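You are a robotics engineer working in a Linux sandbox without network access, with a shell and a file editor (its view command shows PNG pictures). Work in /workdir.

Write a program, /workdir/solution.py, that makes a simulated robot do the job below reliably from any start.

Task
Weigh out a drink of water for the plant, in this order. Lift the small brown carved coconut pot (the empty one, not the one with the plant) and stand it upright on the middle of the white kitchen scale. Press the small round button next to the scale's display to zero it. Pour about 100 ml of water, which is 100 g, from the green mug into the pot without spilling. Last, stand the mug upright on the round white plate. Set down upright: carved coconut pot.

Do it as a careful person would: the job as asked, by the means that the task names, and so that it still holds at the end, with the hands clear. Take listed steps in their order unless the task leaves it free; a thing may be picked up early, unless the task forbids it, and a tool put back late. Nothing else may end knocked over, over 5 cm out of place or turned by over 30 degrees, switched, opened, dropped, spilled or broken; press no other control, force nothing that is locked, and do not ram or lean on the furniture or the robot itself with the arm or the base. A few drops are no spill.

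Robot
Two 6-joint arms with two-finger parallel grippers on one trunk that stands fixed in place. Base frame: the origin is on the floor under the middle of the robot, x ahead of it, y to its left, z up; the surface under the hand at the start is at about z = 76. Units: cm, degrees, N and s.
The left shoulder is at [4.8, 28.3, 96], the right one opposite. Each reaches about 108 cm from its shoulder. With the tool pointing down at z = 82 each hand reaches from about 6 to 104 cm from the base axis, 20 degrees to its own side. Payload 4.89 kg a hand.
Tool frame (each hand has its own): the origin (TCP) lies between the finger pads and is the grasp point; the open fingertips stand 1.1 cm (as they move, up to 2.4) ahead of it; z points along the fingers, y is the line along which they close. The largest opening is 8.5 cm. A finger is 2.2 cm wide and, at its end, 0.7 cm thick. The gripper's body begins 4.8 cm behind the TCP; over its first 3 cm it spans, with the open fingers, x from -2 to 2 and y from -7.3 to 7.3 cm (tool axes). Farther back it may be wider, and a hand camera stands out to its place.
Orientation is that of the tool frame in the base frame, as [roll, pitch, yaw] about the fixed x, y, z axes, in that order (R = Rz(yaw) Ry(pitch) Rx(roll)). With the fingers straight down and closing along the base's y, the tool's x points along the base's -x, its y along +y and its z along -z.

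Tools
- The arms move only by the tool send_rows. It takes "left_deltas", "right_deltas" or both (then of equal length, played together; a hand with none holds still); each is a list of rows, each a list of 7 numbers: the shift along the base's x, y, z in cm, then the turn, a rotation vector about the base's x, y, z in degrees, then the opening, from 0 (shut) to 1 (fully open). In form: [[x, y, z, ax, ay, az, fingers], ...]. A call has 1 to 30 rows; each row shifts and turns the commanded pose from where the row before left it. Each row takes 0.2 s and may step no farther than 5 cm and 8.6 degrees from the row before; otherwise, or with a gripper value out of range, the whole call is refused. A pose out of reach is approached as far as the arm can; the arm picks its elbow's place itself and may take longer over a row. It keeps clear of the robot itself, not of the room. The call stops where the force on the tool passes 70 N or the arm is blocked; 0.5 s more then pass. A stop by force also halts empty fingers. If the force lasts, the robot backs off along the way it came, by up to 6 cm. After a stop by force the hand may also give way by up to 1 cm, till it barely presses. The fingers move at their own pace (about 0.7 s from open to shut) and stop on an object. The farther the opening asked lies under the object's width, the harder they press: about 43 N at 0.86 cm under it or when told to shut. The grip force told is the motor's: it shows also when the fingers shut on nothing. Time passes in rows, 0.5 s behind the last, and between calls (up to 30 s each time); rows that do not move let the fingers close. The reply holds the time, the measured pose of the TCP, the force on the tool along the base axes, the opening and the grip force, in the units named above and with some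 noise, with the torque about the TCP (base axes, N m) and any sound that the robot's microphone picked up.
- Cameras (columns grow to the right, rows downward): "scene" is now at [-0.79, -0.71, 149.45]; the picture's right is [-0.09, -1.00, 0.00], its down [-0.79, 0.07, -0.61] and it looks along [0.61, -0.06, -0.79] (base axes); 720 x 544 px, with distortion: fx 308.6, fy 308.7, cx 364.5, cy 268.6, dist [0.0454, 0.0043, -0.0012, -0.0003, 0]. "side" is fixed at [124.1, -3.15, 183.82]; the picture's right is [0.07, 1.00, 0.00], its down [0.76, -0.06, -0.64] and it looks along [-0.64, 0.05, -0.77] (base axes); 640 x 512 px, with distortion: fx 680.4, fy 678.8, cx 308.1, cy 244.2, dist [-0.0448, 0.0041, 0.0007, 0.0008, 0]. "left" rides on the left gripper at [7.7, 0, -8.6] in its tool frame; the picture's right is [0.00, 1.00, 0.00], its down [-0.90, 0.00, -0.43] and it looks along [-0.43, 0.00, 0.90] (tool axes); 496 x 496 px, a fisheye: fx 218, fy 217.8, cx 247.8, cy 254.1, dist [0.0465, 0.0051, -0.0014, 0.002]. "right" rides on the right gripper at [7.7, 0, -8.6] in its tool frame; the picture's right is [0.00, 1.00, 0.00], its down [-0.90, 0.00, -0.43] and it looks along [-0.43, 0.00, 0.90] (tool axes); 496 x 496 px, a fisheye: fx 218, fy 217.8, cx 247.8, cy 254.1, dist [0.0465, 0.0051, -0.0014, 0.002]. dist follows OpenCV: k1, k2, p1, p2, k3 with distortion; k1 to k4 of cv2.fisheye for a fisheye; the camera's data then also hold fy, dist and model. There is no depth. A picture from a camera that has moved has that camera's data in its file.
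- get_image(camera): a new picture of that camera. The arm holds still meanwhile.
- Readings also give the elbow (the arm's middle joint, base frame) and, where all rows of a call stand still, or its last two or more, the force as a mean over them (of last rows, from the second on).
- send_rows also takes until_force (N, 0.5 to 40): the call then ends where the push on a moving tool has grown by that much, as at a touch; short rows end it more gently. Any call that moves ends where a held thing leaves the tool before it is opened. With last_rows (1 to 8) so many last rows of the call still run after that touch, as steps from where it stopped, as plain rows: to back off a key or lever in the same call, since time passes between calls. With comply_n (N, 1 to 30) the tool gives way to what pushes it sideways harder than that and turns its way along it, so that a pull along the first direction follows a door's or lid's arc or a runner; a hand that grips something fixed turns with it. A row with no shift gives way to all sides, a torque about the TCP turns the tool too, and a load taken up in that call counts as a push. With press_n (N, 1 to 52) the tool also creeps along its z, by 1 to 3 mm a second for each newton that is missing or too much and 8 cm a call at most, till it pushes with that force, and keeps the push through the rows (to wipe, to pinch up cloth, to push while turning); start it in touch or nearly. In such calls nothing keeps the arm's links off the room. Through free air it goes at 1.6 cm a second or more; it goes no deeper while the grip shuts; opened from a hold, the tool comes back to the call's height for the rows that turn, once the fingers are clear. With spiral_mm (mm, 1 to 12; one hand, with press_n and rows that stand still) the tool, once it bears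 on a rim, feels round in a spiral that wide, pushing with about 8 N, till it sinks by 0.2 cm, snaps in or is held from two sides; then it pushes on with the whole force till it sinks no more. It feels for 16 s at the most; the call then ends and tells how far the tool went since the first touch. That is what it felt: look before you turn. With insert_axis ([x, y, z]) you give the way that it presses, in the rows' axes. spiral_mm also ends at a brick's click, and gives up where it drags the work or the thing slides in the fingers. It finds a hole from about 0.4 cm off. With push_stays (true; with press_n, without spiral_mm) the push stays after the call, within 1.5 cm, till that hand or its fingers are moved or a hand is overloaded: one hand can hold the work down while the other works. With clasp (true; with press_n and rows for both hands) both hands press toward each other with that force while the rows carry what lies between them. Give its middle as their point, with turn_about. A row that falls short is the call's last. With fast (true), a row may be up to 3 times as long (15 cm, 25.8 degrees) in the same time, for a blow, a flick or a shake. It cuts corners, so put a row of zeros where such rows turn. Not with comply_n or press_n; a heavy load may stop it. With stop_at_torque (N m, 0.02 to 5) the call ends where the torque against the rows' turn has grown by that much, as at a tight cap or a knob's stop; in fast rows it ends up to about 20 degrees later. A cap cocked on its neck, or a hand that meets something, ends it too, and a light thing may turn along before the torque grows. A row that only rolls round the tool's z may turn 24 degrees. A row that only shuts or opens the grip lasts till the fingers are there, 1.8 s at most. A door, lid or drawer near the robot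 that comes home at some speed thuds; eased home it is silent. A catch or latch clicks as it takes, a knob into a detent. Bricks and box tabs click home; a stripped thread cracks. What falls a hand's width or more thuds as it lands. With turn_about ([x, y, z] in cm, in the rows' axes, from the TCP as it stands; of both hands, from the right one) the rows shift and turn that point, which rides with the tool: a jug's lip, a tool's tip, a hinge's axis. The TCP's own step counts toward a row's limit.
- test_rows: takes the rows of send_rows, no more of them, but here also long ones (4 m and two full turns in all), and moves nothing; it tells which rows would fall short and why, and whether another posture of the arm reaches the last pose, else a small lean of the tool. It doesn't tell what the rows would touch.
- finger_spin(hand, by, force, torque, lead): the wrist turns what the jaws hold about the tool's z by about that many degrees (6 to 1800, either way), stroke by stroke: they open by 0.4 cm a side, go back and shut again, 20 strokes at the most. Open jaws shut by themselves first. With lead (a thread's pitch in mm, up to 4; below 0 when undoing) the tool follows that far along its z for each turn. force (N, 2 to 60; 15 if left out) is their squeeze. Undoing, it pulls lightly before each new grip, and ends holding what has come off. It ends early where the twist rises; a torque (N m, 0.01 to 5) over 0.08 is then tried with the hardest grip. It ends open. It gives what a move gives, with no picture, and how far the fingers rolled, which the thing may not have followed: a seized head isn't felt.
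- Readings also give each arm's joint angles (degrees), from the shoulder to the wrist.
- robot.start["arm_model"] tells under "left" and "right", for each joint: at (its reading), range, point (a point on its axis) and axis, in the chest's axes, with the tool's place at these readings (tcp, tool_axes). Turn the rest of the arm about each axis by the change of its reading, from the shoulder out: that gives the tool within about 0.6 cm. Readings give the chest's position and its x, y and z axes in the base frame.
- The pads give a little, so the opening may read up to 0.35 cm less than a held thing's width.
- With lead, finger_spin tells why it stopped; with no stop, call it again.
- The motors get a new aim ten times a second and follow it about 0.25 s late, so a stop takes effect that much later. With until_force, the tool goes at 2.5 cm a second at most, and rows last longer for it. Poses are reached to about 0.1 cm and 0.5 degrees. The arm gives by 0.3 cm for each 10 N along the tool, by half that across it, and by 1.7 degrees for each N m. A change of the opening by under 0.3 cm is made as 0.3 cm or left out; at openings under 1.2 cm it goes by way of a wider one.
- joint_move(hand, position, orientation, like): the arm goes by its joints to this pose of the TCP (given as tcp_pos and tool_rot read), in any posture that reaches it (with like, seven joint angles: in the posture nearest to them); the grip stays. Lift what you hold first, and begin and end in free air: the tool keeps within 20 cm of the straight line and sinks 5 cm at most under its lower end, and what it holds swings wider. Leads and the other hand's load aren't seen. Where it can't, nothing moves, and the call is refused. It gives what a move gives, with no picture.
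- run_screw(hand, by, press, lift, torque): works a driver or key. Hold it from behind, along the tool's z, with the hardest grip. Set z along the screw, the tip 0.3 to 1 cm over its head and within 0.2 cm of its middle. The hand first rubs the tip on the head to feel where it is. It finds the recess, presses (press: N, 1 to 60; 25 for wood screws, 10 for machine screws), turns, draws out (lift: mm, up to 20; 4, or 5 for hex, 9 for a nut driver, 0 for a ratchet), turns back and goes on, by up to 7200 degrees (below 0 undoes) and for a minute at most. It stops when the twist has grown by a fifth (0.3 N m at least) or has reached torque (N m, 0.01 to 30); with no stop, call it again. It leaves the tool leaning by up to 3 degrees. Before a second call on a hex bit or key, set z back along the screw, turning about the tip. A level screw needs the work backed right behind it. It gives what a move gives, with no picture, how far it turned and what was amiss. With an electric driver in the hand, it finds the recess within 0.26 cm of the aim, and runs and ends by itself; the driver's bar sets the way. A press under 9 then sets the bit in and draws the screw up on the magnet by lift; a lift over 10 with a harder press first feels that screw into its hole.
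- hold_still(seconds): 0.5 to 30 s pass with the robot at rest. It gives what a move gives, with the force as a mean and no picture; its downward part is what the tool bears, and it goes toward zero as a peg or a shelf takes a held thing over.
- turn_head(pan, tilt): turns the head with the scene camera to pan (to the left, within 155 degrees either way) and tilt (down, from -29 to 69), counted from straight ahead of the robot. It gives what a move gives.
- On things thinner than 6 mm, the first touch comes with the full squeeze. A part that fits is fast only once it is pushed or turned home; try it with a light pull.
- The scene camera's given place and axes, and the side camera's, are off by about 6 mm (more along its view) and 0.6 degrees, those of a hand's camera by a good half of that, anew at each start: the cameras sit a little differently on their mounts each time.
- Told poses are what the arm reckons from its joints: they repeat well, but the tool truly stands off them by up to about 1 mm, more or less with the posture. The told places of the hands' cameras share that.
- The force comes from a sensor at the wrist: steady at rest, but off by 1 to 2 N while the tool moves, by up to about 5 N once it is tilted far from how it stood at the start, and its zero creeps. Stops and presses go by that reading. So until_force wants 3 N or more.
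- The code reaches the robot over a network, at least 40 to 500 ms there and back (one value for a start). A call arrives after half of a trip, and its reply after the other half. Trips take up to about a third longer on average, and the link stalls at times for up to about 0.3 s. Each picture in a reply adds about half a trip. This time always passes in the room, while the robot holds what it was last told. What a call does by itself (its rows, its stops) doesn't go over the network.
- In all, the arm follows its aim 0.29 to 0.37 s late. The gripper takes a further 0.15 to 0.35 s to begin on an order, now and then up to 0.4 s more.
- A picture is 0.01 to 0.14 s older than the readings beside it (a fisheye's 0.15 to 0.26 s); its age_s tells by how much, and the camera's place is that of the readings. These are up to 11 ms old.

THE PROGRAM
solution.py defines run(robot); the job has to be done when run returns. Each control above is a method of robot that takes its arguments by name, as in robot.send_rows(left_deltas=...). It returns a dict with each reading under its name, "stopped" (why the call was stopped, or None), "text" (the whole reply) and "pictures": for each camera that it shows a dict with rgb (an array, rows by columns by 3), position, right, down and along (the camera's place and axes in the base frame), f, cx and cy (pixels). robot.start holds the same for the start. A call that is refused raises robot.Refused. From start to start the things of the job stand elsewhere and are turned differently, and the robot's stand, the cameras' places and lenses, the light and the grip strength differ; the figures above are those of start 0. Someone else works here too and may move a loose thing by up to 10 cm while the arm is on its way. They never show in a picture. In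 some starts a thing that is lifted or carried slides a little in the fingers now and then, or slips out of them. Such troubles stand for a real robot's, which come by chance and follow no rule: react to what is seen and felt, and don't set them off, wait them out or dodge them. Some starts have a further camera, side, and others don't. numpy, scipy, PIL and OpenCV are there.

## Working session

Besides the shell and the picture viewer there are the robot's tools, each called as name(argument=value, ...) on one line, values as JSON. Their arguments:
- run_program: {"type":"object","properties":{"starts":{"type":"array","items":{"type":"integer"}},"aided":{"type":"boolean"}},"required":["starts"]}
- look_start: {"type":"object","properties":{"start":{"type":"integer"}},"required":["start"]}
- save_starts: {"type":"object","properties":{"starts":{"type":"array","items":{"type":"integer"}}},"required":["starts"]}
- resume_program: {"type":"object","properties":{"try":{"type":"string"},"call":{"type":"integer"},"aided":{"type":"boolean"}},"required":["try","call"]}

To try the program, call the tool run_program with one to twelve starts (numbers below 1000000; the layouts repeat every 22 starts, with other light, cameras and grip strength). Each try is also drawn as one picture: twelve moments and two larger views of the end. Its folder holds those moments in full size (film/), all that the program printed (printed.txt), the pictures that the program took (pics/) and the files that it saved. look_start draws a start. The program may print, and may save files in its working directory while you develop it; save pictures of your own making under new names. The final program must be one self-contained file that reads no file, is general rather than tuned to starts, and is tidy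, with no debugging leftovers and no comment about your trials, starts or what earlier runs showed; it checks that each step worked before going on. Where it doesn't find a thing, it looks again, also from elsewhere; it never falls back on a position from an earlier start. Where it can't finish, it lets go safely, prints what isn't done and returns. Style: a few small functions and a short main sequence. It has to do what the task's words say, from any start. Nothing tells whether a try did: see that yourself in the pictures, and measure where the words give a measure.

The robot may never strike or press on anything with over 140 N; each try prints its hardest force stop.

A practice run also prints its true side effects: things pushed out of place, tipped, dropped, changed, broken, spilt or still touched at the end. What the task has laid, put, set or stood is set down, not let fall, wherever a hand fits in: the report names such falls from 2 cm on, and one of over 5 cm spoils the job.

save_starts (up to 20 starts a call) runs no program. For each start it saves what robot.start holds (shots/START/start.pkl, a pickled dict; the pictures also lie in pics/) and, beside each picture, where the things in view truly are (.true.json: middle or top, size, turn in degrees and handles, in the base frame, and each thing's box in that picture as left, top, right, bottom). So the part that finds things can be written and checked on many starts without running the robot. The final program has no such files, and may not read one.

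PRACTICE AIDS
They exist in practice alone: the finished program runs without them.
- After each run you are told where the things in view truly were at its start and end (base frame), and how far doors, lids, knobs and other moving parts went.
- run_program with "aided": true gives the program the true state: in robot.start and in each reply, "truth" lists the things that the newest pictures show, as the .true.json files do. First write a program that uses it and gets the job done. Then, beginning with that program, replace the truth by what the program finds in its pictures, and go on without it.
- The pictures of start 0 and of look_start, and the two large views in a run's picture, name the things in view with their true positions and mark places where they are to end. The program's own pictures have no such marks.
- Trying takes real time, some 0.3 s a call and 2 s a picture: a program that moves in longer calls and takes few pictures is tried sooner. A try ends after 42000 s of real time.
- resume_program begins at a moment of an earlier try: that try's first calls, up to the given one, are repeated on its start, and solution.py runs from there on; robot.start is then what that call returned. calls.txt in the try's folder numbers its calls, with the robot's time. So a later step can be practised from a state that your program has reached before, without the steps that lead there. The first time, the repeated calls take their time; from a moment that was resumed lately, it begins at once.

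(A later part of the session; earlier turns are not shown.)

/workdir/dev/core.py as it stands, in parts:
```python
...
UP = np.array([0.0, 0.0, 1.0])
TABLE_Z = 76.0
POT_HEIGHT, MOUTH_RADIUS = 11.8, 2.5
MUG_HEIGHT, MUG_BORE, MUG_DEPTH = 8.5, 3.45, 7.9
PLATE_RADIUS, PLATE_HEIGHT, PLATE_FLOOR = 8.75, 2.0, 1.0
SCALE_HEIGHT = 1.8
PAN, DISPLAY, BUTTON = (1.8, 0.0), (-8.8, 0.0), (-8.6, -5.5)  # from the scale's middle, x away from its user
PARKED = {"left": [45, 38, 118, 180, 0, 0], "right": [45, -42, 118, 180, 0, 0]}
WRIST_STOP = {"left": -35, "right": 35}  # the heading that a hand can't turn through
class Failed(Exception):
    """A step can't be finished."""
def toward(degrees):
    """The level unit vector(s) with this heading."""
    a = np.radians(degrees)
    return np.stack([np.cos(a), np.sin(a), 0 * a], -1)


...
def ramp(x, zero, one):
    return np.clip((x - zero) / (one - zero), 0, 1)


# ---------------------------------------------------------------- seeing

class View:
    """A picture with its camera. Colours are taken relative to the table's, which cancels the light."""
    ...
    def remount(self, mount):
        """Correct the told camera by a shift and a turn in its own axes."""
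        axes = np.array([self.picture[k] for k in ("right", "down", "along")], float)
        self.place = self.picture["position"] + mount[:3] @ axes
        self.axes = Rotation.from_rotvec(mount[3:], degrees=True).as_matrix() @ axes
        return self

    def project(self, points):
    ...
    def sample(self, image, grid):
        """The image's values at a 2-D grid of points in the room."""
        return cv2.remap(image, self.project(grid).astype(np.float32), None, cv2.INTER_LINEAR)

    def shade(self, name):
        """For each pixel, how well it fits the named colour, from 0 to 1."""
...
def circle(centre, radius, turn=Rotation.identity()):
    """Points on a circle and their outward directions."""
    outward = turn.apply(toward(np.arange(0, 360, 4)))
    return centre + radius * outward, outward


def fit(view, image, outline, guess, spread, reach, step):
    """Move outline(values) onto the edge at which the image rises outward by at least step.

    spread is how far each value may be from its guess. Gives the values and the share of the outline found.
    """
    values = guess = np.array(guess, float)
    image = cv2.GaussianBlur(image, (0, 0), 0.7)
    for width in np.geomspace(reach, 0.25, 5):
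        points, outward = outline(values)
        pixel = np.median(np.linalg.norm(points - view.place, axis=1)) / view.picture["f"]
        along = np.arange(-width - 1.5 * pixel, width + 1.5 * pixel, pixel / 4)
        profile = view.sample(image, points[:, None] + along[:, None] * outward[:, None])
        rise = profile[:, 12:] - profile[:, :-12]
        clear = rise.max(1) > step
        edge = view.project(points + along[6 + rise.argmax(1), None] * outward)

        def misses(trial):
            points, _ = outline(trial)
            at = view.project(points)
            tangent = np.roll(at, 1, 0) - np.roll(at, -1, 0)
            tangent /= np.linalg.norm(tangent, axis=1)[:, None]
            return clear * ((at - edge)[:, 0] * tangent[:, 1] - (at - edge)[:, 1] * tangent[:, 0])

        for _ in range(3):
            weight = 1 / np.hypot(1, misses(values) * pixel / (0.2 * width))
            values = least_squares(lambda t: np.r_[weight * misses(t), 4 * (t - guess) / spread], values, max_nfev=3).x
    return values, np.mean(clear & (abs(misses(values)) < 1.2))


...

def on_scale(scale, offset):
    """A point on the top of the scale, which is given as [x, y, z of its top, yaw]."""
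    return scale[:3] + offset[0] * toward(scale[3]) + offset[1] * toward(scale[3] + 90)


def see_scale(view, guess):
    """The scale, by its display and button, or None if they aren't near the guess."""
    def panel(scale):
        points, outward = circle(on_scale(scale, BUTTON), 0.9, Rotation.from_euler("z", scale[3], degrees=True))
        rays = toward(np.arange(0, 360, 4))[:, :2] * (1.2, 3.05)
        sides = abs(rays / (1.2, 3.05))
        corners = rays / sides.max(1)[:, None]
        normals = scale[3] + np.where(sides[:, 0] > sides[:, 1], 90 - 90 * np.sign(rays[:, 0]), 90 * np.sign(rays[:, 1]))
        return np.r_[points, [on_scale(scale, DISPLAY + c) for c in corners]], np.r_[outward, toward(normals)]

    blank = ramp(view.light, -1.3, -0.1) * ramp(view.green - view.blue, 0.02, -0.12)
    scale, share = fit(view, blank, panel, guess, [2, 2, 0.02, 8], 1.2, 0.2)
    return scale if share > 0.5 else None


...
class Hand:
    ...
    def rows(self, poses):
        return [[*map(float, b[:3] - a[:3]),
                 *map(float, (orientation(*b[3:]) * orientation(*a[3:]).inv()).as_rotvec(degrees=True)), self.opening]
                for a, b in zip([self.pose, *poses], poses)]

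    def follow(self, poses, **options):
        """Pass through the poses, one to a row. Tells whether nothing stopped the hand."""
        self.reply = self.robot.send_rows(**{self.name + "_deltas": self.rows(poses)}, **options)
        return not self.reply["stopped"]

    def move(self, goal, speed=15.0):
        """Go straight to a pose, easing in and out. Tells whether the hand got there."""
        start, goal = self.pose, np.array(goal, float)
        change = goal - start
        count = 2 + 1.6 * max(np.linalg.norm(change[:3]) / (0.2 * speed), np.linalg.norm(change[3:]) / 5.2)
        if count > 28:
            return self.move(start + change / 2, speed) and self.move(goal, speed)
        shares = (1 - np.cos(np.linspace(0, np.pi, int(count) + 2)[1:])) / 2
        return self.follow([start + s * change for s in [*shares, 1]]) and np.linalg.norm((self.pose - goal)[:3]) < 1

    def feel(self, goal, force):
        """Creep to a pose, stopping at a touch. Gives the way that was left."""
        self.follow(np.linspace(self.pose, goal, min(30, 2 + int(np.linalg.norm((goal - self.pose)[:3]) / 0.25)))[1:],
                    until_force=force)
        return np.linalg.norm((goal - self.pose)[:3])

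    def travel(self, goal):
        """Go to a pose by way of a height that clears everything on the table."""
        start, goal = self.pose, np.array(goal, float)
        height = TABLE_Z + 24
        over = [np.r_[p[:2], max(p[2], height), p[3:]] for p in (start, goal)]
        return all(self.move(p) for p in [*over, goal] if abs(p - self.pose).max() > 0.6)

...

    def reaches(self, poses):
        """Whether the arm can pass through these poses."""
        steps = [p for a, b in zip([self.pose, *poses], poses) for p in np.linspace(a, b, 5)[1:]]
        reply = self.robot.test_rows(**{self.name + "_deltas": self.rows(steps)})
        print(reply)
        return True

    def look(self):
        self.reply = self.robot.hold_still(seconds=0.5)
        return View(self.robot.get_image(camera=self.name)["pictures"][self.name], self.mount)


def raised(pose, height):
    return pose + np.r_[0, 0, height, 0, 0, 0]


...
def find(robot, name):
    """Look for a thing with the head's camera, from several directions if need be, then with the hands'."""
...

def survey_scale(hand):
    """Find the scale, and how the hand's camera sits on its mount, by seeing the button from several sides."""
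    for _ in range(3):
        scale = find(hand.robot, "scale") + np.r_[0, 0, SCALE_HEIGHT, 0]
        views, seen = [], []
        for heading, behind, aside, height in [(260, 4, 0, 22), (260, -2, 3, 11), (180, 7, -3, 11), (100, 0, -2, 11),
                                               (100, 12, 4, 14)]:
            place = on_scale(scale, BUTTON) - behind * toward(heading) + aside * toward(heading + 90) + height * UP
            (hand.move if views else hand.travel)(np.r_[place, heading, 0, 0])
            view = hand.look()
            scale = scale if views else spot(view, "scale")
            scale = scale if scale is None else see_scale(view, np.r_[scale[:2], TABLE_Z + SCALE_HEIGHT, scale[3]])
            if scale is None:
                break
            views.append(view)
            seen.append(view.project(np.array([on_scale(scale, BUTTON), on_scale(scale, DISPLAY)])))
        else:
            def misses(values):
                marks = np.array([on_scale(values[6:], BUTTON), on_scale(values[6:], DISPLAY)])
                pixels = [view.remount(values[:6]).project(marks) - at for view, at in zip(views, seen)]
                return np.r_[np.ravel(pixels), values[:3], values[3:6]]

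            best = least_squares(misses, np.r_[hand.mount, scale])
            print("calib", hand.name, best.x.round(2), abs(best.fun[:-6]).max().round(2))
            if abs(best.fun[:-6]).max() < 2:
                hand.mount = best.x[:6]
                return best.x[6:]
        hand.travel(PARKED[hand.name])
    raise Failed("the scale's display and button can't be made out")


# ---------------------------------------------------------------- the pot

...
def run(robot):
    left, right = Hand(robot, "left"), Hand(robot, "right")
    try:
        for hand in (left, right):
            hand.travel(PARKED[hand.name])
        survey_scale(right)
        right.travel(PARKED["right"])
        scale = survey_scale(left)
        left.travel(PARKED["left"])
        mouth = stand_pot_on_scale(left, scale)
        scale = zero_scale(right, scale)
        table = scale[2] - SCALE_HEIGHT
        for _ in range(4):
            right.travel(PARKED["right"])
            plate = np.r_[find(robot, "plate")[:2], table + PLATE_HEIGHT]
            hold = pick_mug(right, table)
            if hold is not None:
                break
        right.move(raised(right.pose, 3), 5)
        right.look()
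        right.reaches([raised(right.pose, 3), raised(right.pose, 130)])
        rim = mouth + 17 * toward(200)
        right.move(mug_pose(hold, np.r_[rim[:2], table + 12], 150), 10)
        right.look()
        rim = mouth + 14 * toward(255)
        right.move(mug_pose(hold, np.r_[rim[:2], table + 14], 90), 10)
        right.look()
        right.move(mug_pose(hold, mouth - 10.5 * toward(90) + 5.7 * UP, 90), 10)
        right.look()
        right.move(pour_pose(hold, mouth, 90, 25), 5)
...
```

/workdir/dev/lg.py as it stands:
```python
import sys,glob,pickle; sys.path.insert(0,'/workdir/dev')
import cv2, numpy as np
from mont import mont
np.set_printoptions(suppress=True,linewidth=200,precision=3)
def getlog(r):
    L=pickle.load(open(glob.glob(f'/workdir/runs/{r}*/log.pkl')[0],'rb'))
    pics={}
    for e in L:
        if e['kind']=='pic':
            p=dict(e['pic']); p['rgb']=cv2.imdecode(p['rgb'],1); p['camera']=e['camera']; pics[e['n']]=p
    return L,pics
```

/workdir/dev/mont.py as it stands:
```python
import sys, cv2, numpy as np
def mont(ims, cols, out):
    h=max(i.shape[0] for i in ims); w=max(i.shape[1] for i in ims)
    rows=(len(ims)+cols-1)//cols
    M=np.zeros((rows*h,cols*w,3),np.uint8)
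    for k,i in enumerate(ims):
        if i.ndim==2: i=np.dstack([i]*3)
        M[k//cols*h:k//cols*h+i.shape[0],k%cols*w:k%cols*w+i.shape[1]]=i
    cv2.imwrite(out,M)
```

View /workdir/dev/m1.png

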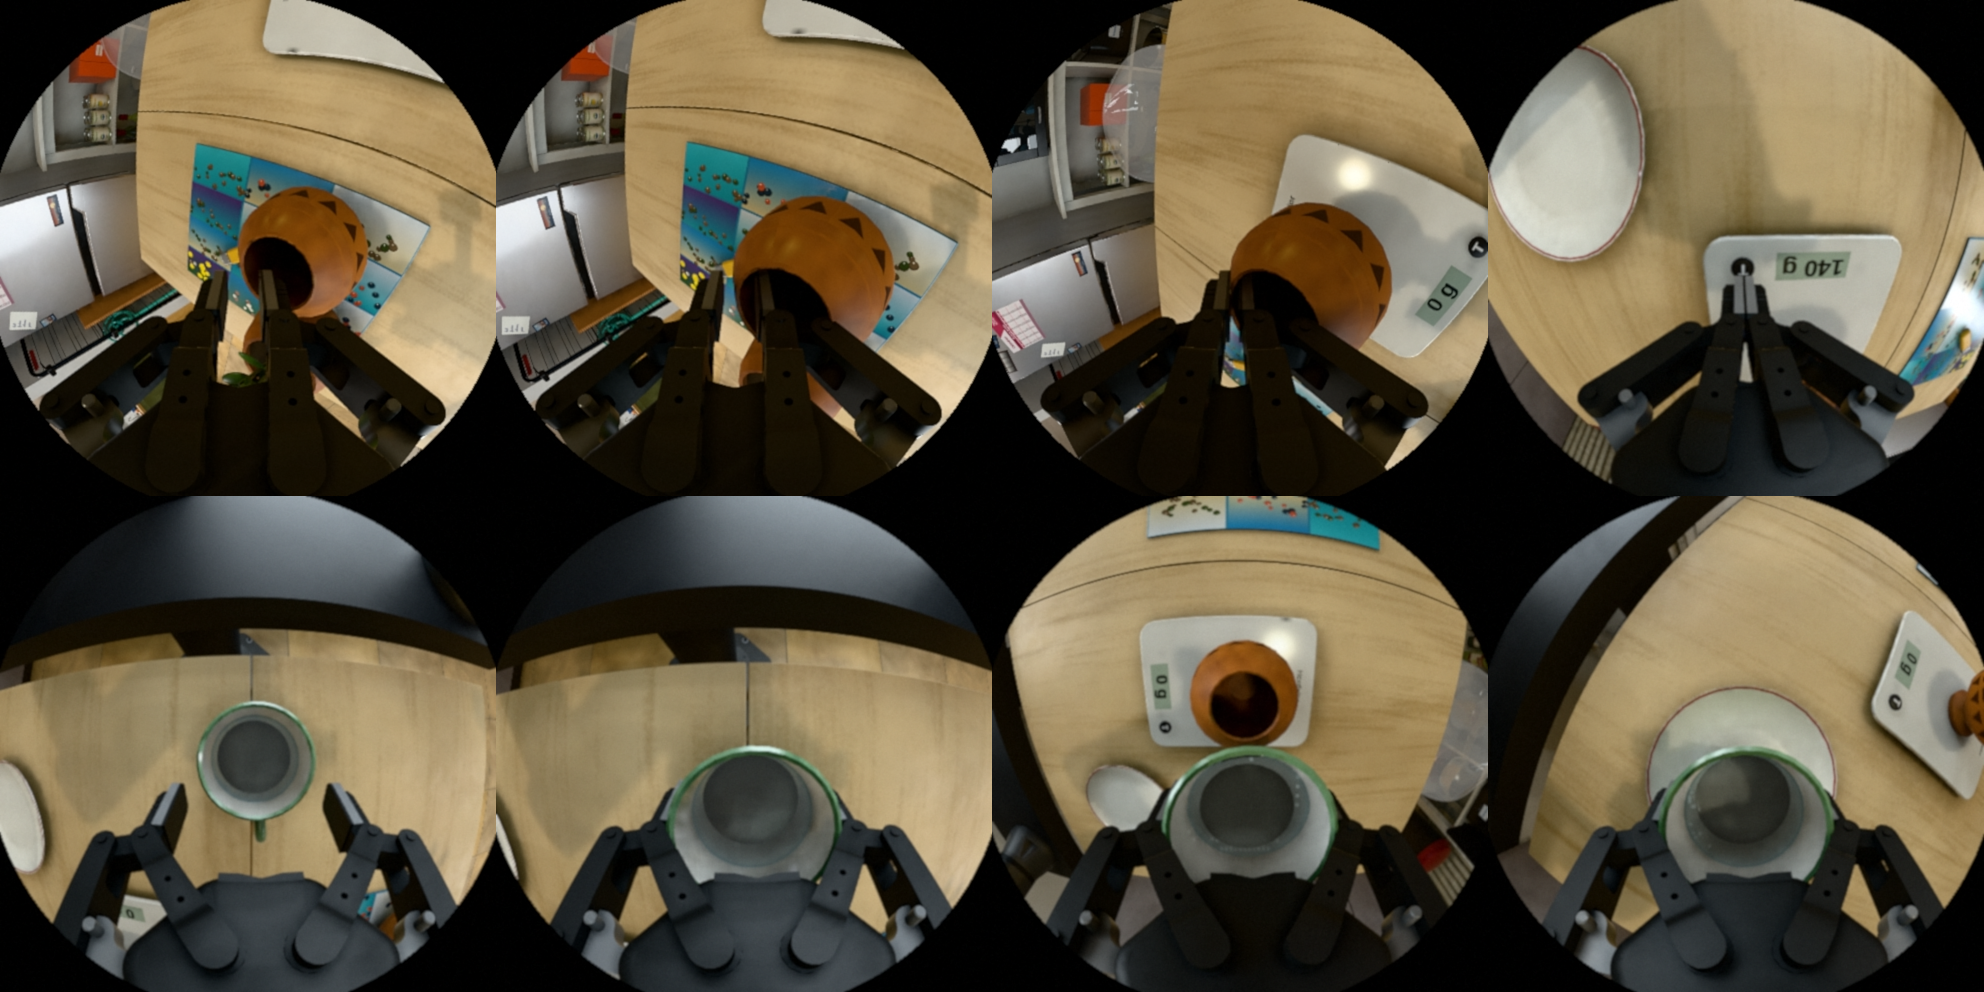

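```bash
cd /workdir; find / -iname "*.ttf" -o -iname "*.otf" 2>/dev/null | grep -v proc | head -5; python3 - <<'E'
s=open('dev/core.py').read()
def rep(a,b,new):
    global s
    i=s.index(a); j=s.index(b,i); s=s[:i]+new+s[j:]
s=s.replace("(1.8, 0.0), (-8.8, 0.0), (-8.6, -5.5)","(1.8, 0.0), (-8.6, 0.0), (-8.6, -5.5)")
s=s.replace("POT_HEIGHT, MOUTH_RADIUS = 11.8, 2.5","POT_HEIGHT, MOUTH_RADIUS = 11.8, 2.43")
s=s.replace("MUG_HEIGHT, MUG_BORE, MUG_DEPTH = 8.5, 3.45, 7.9","MUG_HEIGHT, MUG_BORE, MUG_DEPTH = 8.5, 3.4, 7.9")
rep("def fit(","def on_scale",'''def fit(view, image, outline, guess, spread, step):
    """Lay outline(values) on the edge at which the image rises outward by at least step.

    The values begin with x and y; spread is how far each may be from its guess.
    Gives the values and the share of the outline that lies on such an edge.
    """
    image = cv2.GaussianBlur(image, (0, 0), 0.7)
    points, outward = outline(np.array(guess, float))
    pixel = np.median(np.linalg.norm(points - view.place, axis=1)) / view.picture["f"]
    grid = np.arange(-spread[0], spread[0] + 0.01, 0.15)
    shifts = np.array([[[x, y, 0]] for x in grid for y in grid])
    outside, inside = (view.sample(image, shifts + (points + side * outward)[::2]) for side in (0.2, -0.15))
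    values = guess + np.pad(shifts[np.clip(outside - inside, -step, 3 * step).mean(1).argmax(), 0, :2], (0, len(guess) - 2))
    for width in (0.5, 0.35, 0.25, 0.2):
        points, outward = outline(values)
        along = np.arange(-width - 1.5 * pixel, width + 1.5 * pixel, pixel / 4)
        profile = view.sample(image, points[:, None] + along[:, None] * outward[:, None])
        rise = profile[:, 12:] - profile[:, :-12]
        clear = rise.max(1) > step
        edge = points + along[6 + rise.argmax(1), None] * outward
        at, tangent = view.project(edge), np.roll(view.project(points), 1, 0) - np.roll(view.project(points), -1, 0)
        normal = tangent[:, ::-1] * (1, -1) / np.linalg.norm(tangent, axis=1)[:, None]

        def misses(trial):
            return clear * ((view.project(outline(trial)[0]) - at) * normal).sum(1)

        for _ in range(3):
            weight = 1 / np.hypot(1, misses(values) * pixel / (0.2 * width))
            values = least_squares(lambda t: np.r_[weight * misses(t), 2 * (t - guess) / spread], values, max_nfev=3).x
    return values, np.mean(clear & (abs(misses(values)) < 1.2))


def see_mouth(view, guess):
    """The middle of the pot's mouth, or None if it isn't near the guess."""
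    mouth, share = fit(view, view.light, lambda c: circle(c, MOUTH_RADIUS), guess, [3, 3, 1], 0.25)
    return mouth if share > 0.55 else None


def see_plate(view, guess):
    """The middle of the plate's rim, or None if it isn't near the guess."""
    rim, share = fit(view, -view.blue, lambda c: circle(c, PLATE_RADIUS), guess, [3, 3, 0.03], 0.08)
    return rim if share > 0.25 else None


def see_mug(view, guess):
    """The middle of the standing mug's rim and the heading of its handle, or None if it isn't near the guess."""
    rim, share = fit(view, view.green - view.blue, lambda c: circle(c, MUG_BORE), guess[:3], [3, 3, 0.1], 0.12)
    spokes = rim - 1.3 * UP + toward(np.arange(360))[:, None] * np.arange(4.6, 6.3, 0.2)[:, None]
    score = view.sample(view.shade("green"), spokes).mean(1)
    score = sum(np.roll(score, k) for k in range(-3, 4)) / 7
    return np.r_[rim, score.argmax()] if share > 0.55 else None


''')
rep("def see_scale(","# ------------",'''def panel_outline(scale):
    """The edges of the scale's button and display."""
    points, outward = circle(on_scale(scale, BUTTON), 0.87)
    for side, away, length in [(0, 1.17, 2.7), (90, 2.97, 0.9), (180, 1.17, 2.7), (270, 2.97, 0.9)]:
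        out, along = toward(scale[3] + side), toward(scale[3] + side + 90)
        edge = on_scale(scale, DISPLAY) + away * out + np.arange(-length, length, 0.12)[:, None] * along
        points, outward = np.r_[points, edge], np.r_[outward, 0 * edge + out]
    return points, outward


def see_scale(view, guess):
    """The scale, by its display and button, or None if they aren't near the guess."""
    blank = ramp(view.light, -1.3, -0.1) * ramp(view.green - view.blue, 0.02, -0.12)
    scale, share = fit(view, blank, panel_outline, guess, [3, 3, 0.5, 8], 0.2)
    return scale if share > 0.6 else None


''')
rep("    def move(self","    def feel(",'''    def move(self, goal, speed=24.0):
        """Go straight to a pose, easing in and out. Tells whether the hand got there."""
        start, goal = self.pose, np.array(goal, float)
        change = goal - start
        count = 1 + int(max(np.linalg.norm(change[:3]) / (0.2 * speed), abs(change[3:]).sum() / 8.4))
        if count > 26:
            return self.move(start + change / 2, speed) and self.move(goal, speed)
        shares = np.cumsum(np.convolve(np.ones(count) / count, np.ones(4) / 4))
        return self.follow([start + s * change for s in shares]) and np.linalg.norm((self.pose - goal)[:3]) < 1

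''')
rep("    def reaches(","def raised(",'''    def reaches(self, poses):
        """Whether the arm can pass through these poses."""
        steps = [p for a, b in zip([self.pose, *poses], poses) for p in np.linspace(a, b, 5)[1:]]
        return "fall short" not in self.robot.test_rows(**{self.name + "_deltas": self.rows(steps)})["text"]

    def look(self):
        self.reply = self.robot.hold_still(seconds=0.5)
        return View(self.robot.get_image(camera=self.name)["pictures"][self.name], self.mount)


''')
rep("def survey_scale(","# ------------",'''def survey_scale(hand):
    """Find the scale, and how the hand's camera sits on its mount, by seeing the scale's panel from five sides."""
    def marks(scale):
        return np.array([on_scale(scale, BUTTON), on_scale(scale, (DISPLAY[0], 2))])

    for _ in range(3):
        scale = find(hand.robot, "scale") + np.r_[0, 0, SCALE_HEIGHT, 0]
        views, seen = [], []
        for x, y, z, *angles in [(3, 0, 22, 180, 0, 0), (3, 2, 11, 230, 25, 0), (7, -3, 11, 230, -15, 0),
                                 (1, -6, 11, 135, -15, 0), (5, -2, 11, 135, 30, 0)]:
            (hand.move if views else hand.travel)(np.r_[on_scale(scale, DISPLAY) + [x, y, z], angles])
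            view = hand.look()
            scale = see_scale(view, scale)
            if scale is None:
                break
            views.append(view)
            seen.append(view.project(marks(scale)))
        else:
            def misses(values):
                pixels = [view.remount(values[:6]).project(marks(values[6:])) - at for view, at in zip(views, seen)]
                return np.r_[np.ravel(pixels), 0.5 * values[:6]]

            best = least_squares(misses, np.r_[hand.mount, scale])
            print("calib", hand.name, best.x.round(2), abs(best.fun[:-6]).max().round(2))
            if abs(best.fun[:-6]).max() < 2:
                hand.mount = best.x[:6]
                return best.x[6:]
        hand.travel(PARKED[hand.name])
    raise Failed("the scale's display and button can't be made out")


''')
s=s.replace("        right.reaches([raised(right.pose, 3), raised(right.pose, 130)])\n","")
s=s.replace('''        for hand in (left, right):
            hand.travel(PARKED[hand.name])
''','''        left.travel(PARKED["left"])
''')
s=s.replace('PARKED = {"left": [45, 38, 118, 180, 0, 0], "right": [45, -42, 118, 180, 0, 0]}','PARKED = {"left": [48, 28, 116, 180, 0, 0], "right": [48, -34, 116, 180, 0, 0]}')
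s=s.replace('''        left.travel(PARKED["left"])
        mouth = stand''','''        left.travel(PARKED["left"])
        mouth = stand''')
open('dev/core.py','w').write(s)
E
cat > dev/replay.py <<'E'
from lg import *
import core, time
from core import *
for r in sys.argv[2:]:
    L,P=getlog(r)
    for e in L:
        if e['kind'].startswith('see_') and sys.argv[1] in e['kind']:
            t=time.time(); sh=[]
            f=core.fit
            def g(*a): x=f(*a); sh.append(x[1]); return x
            core.fit=g
            res=getattr(core,e['kind'])(View(P[e['n']],e['mount']),e['guess']); core.fit=f
            print(r,e['n'],e['kind'],round(sh[0],2),None if res is None else res-e['true'],round(time.time()-t,2))
E
cd dev; python3 replay.py see 011; cd ..;  cat dev/core.py dev/debug.py > solution.py
```

```text
011 2 see_scale 0.98 [-0.469  0.35  -0.362  0.59 ] 0.19
011 3 see_scale 1.0 [-0.427  0.562 -0.966  0.2  ] 0.14
011 4 see_scale 1.0 [ 0.286  0.595 -0.827  0.351] 0.14
011 5 see_scale 1.0 [ 0.509 -0.171 -0.833  0.113] 0.15
011 6 see_scale 1.0 [ 0.555 -0.135 -0.771  0.365] 0.14
011 8 see_scale 1.0 [ 0.264 -0.528 -0.256  0.298] 0.14
011 9 see_scale 1.0 [ 0.244 -0.358 -0.333  0.15 ] 0.14
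011 10 see_scale 1.0 [-0.447 -0.206 -0.092  0.229] 0.14
011 11 see_scale 1.0 [-0.302  0.487 -0.126  0.155] 0.15
011 12 see_scale 1.0 [-0.29   0.576 -0.118  0.409] 0.14
011 15 see_mouth 1.0 [ 0.025  0.007 -0.037] 0.05
011 16 see_mouth 1.0 [ 0.026  0.043 -0.023] 0.05
011 17 see_mouth 0.82 [-0.029 -0.027  0.087] 0.05
011 20 see_scale 0.94 [ 0.047  0.082 -0.147  0.028] 0.15
011 22 see_mouth 0.82 [-0.01  -0.031  0.035] 0.05
011 23 see_scale 0.93 [ 0.038  0.141 -0.905  0.478] 0.15
011 27 see_mug 0.87 [ 0.011  0.013 -1.029  0.   ] 0.06
011 28 see_mug 0.84 [-0.015  0.033 -1.03   0.   ] 0.06
011 29 see_mug 0.87 [-0.339  0.096 -0.872  0.   ] 0.06
011 37 see_plate 0.23 None 0.05
011 38 see_plate 0.46 [-0.249  0.475 -0.489] 0.05
011 39 see_plate 0.49 [-0.217  0.434 -0.435] 0.05
```

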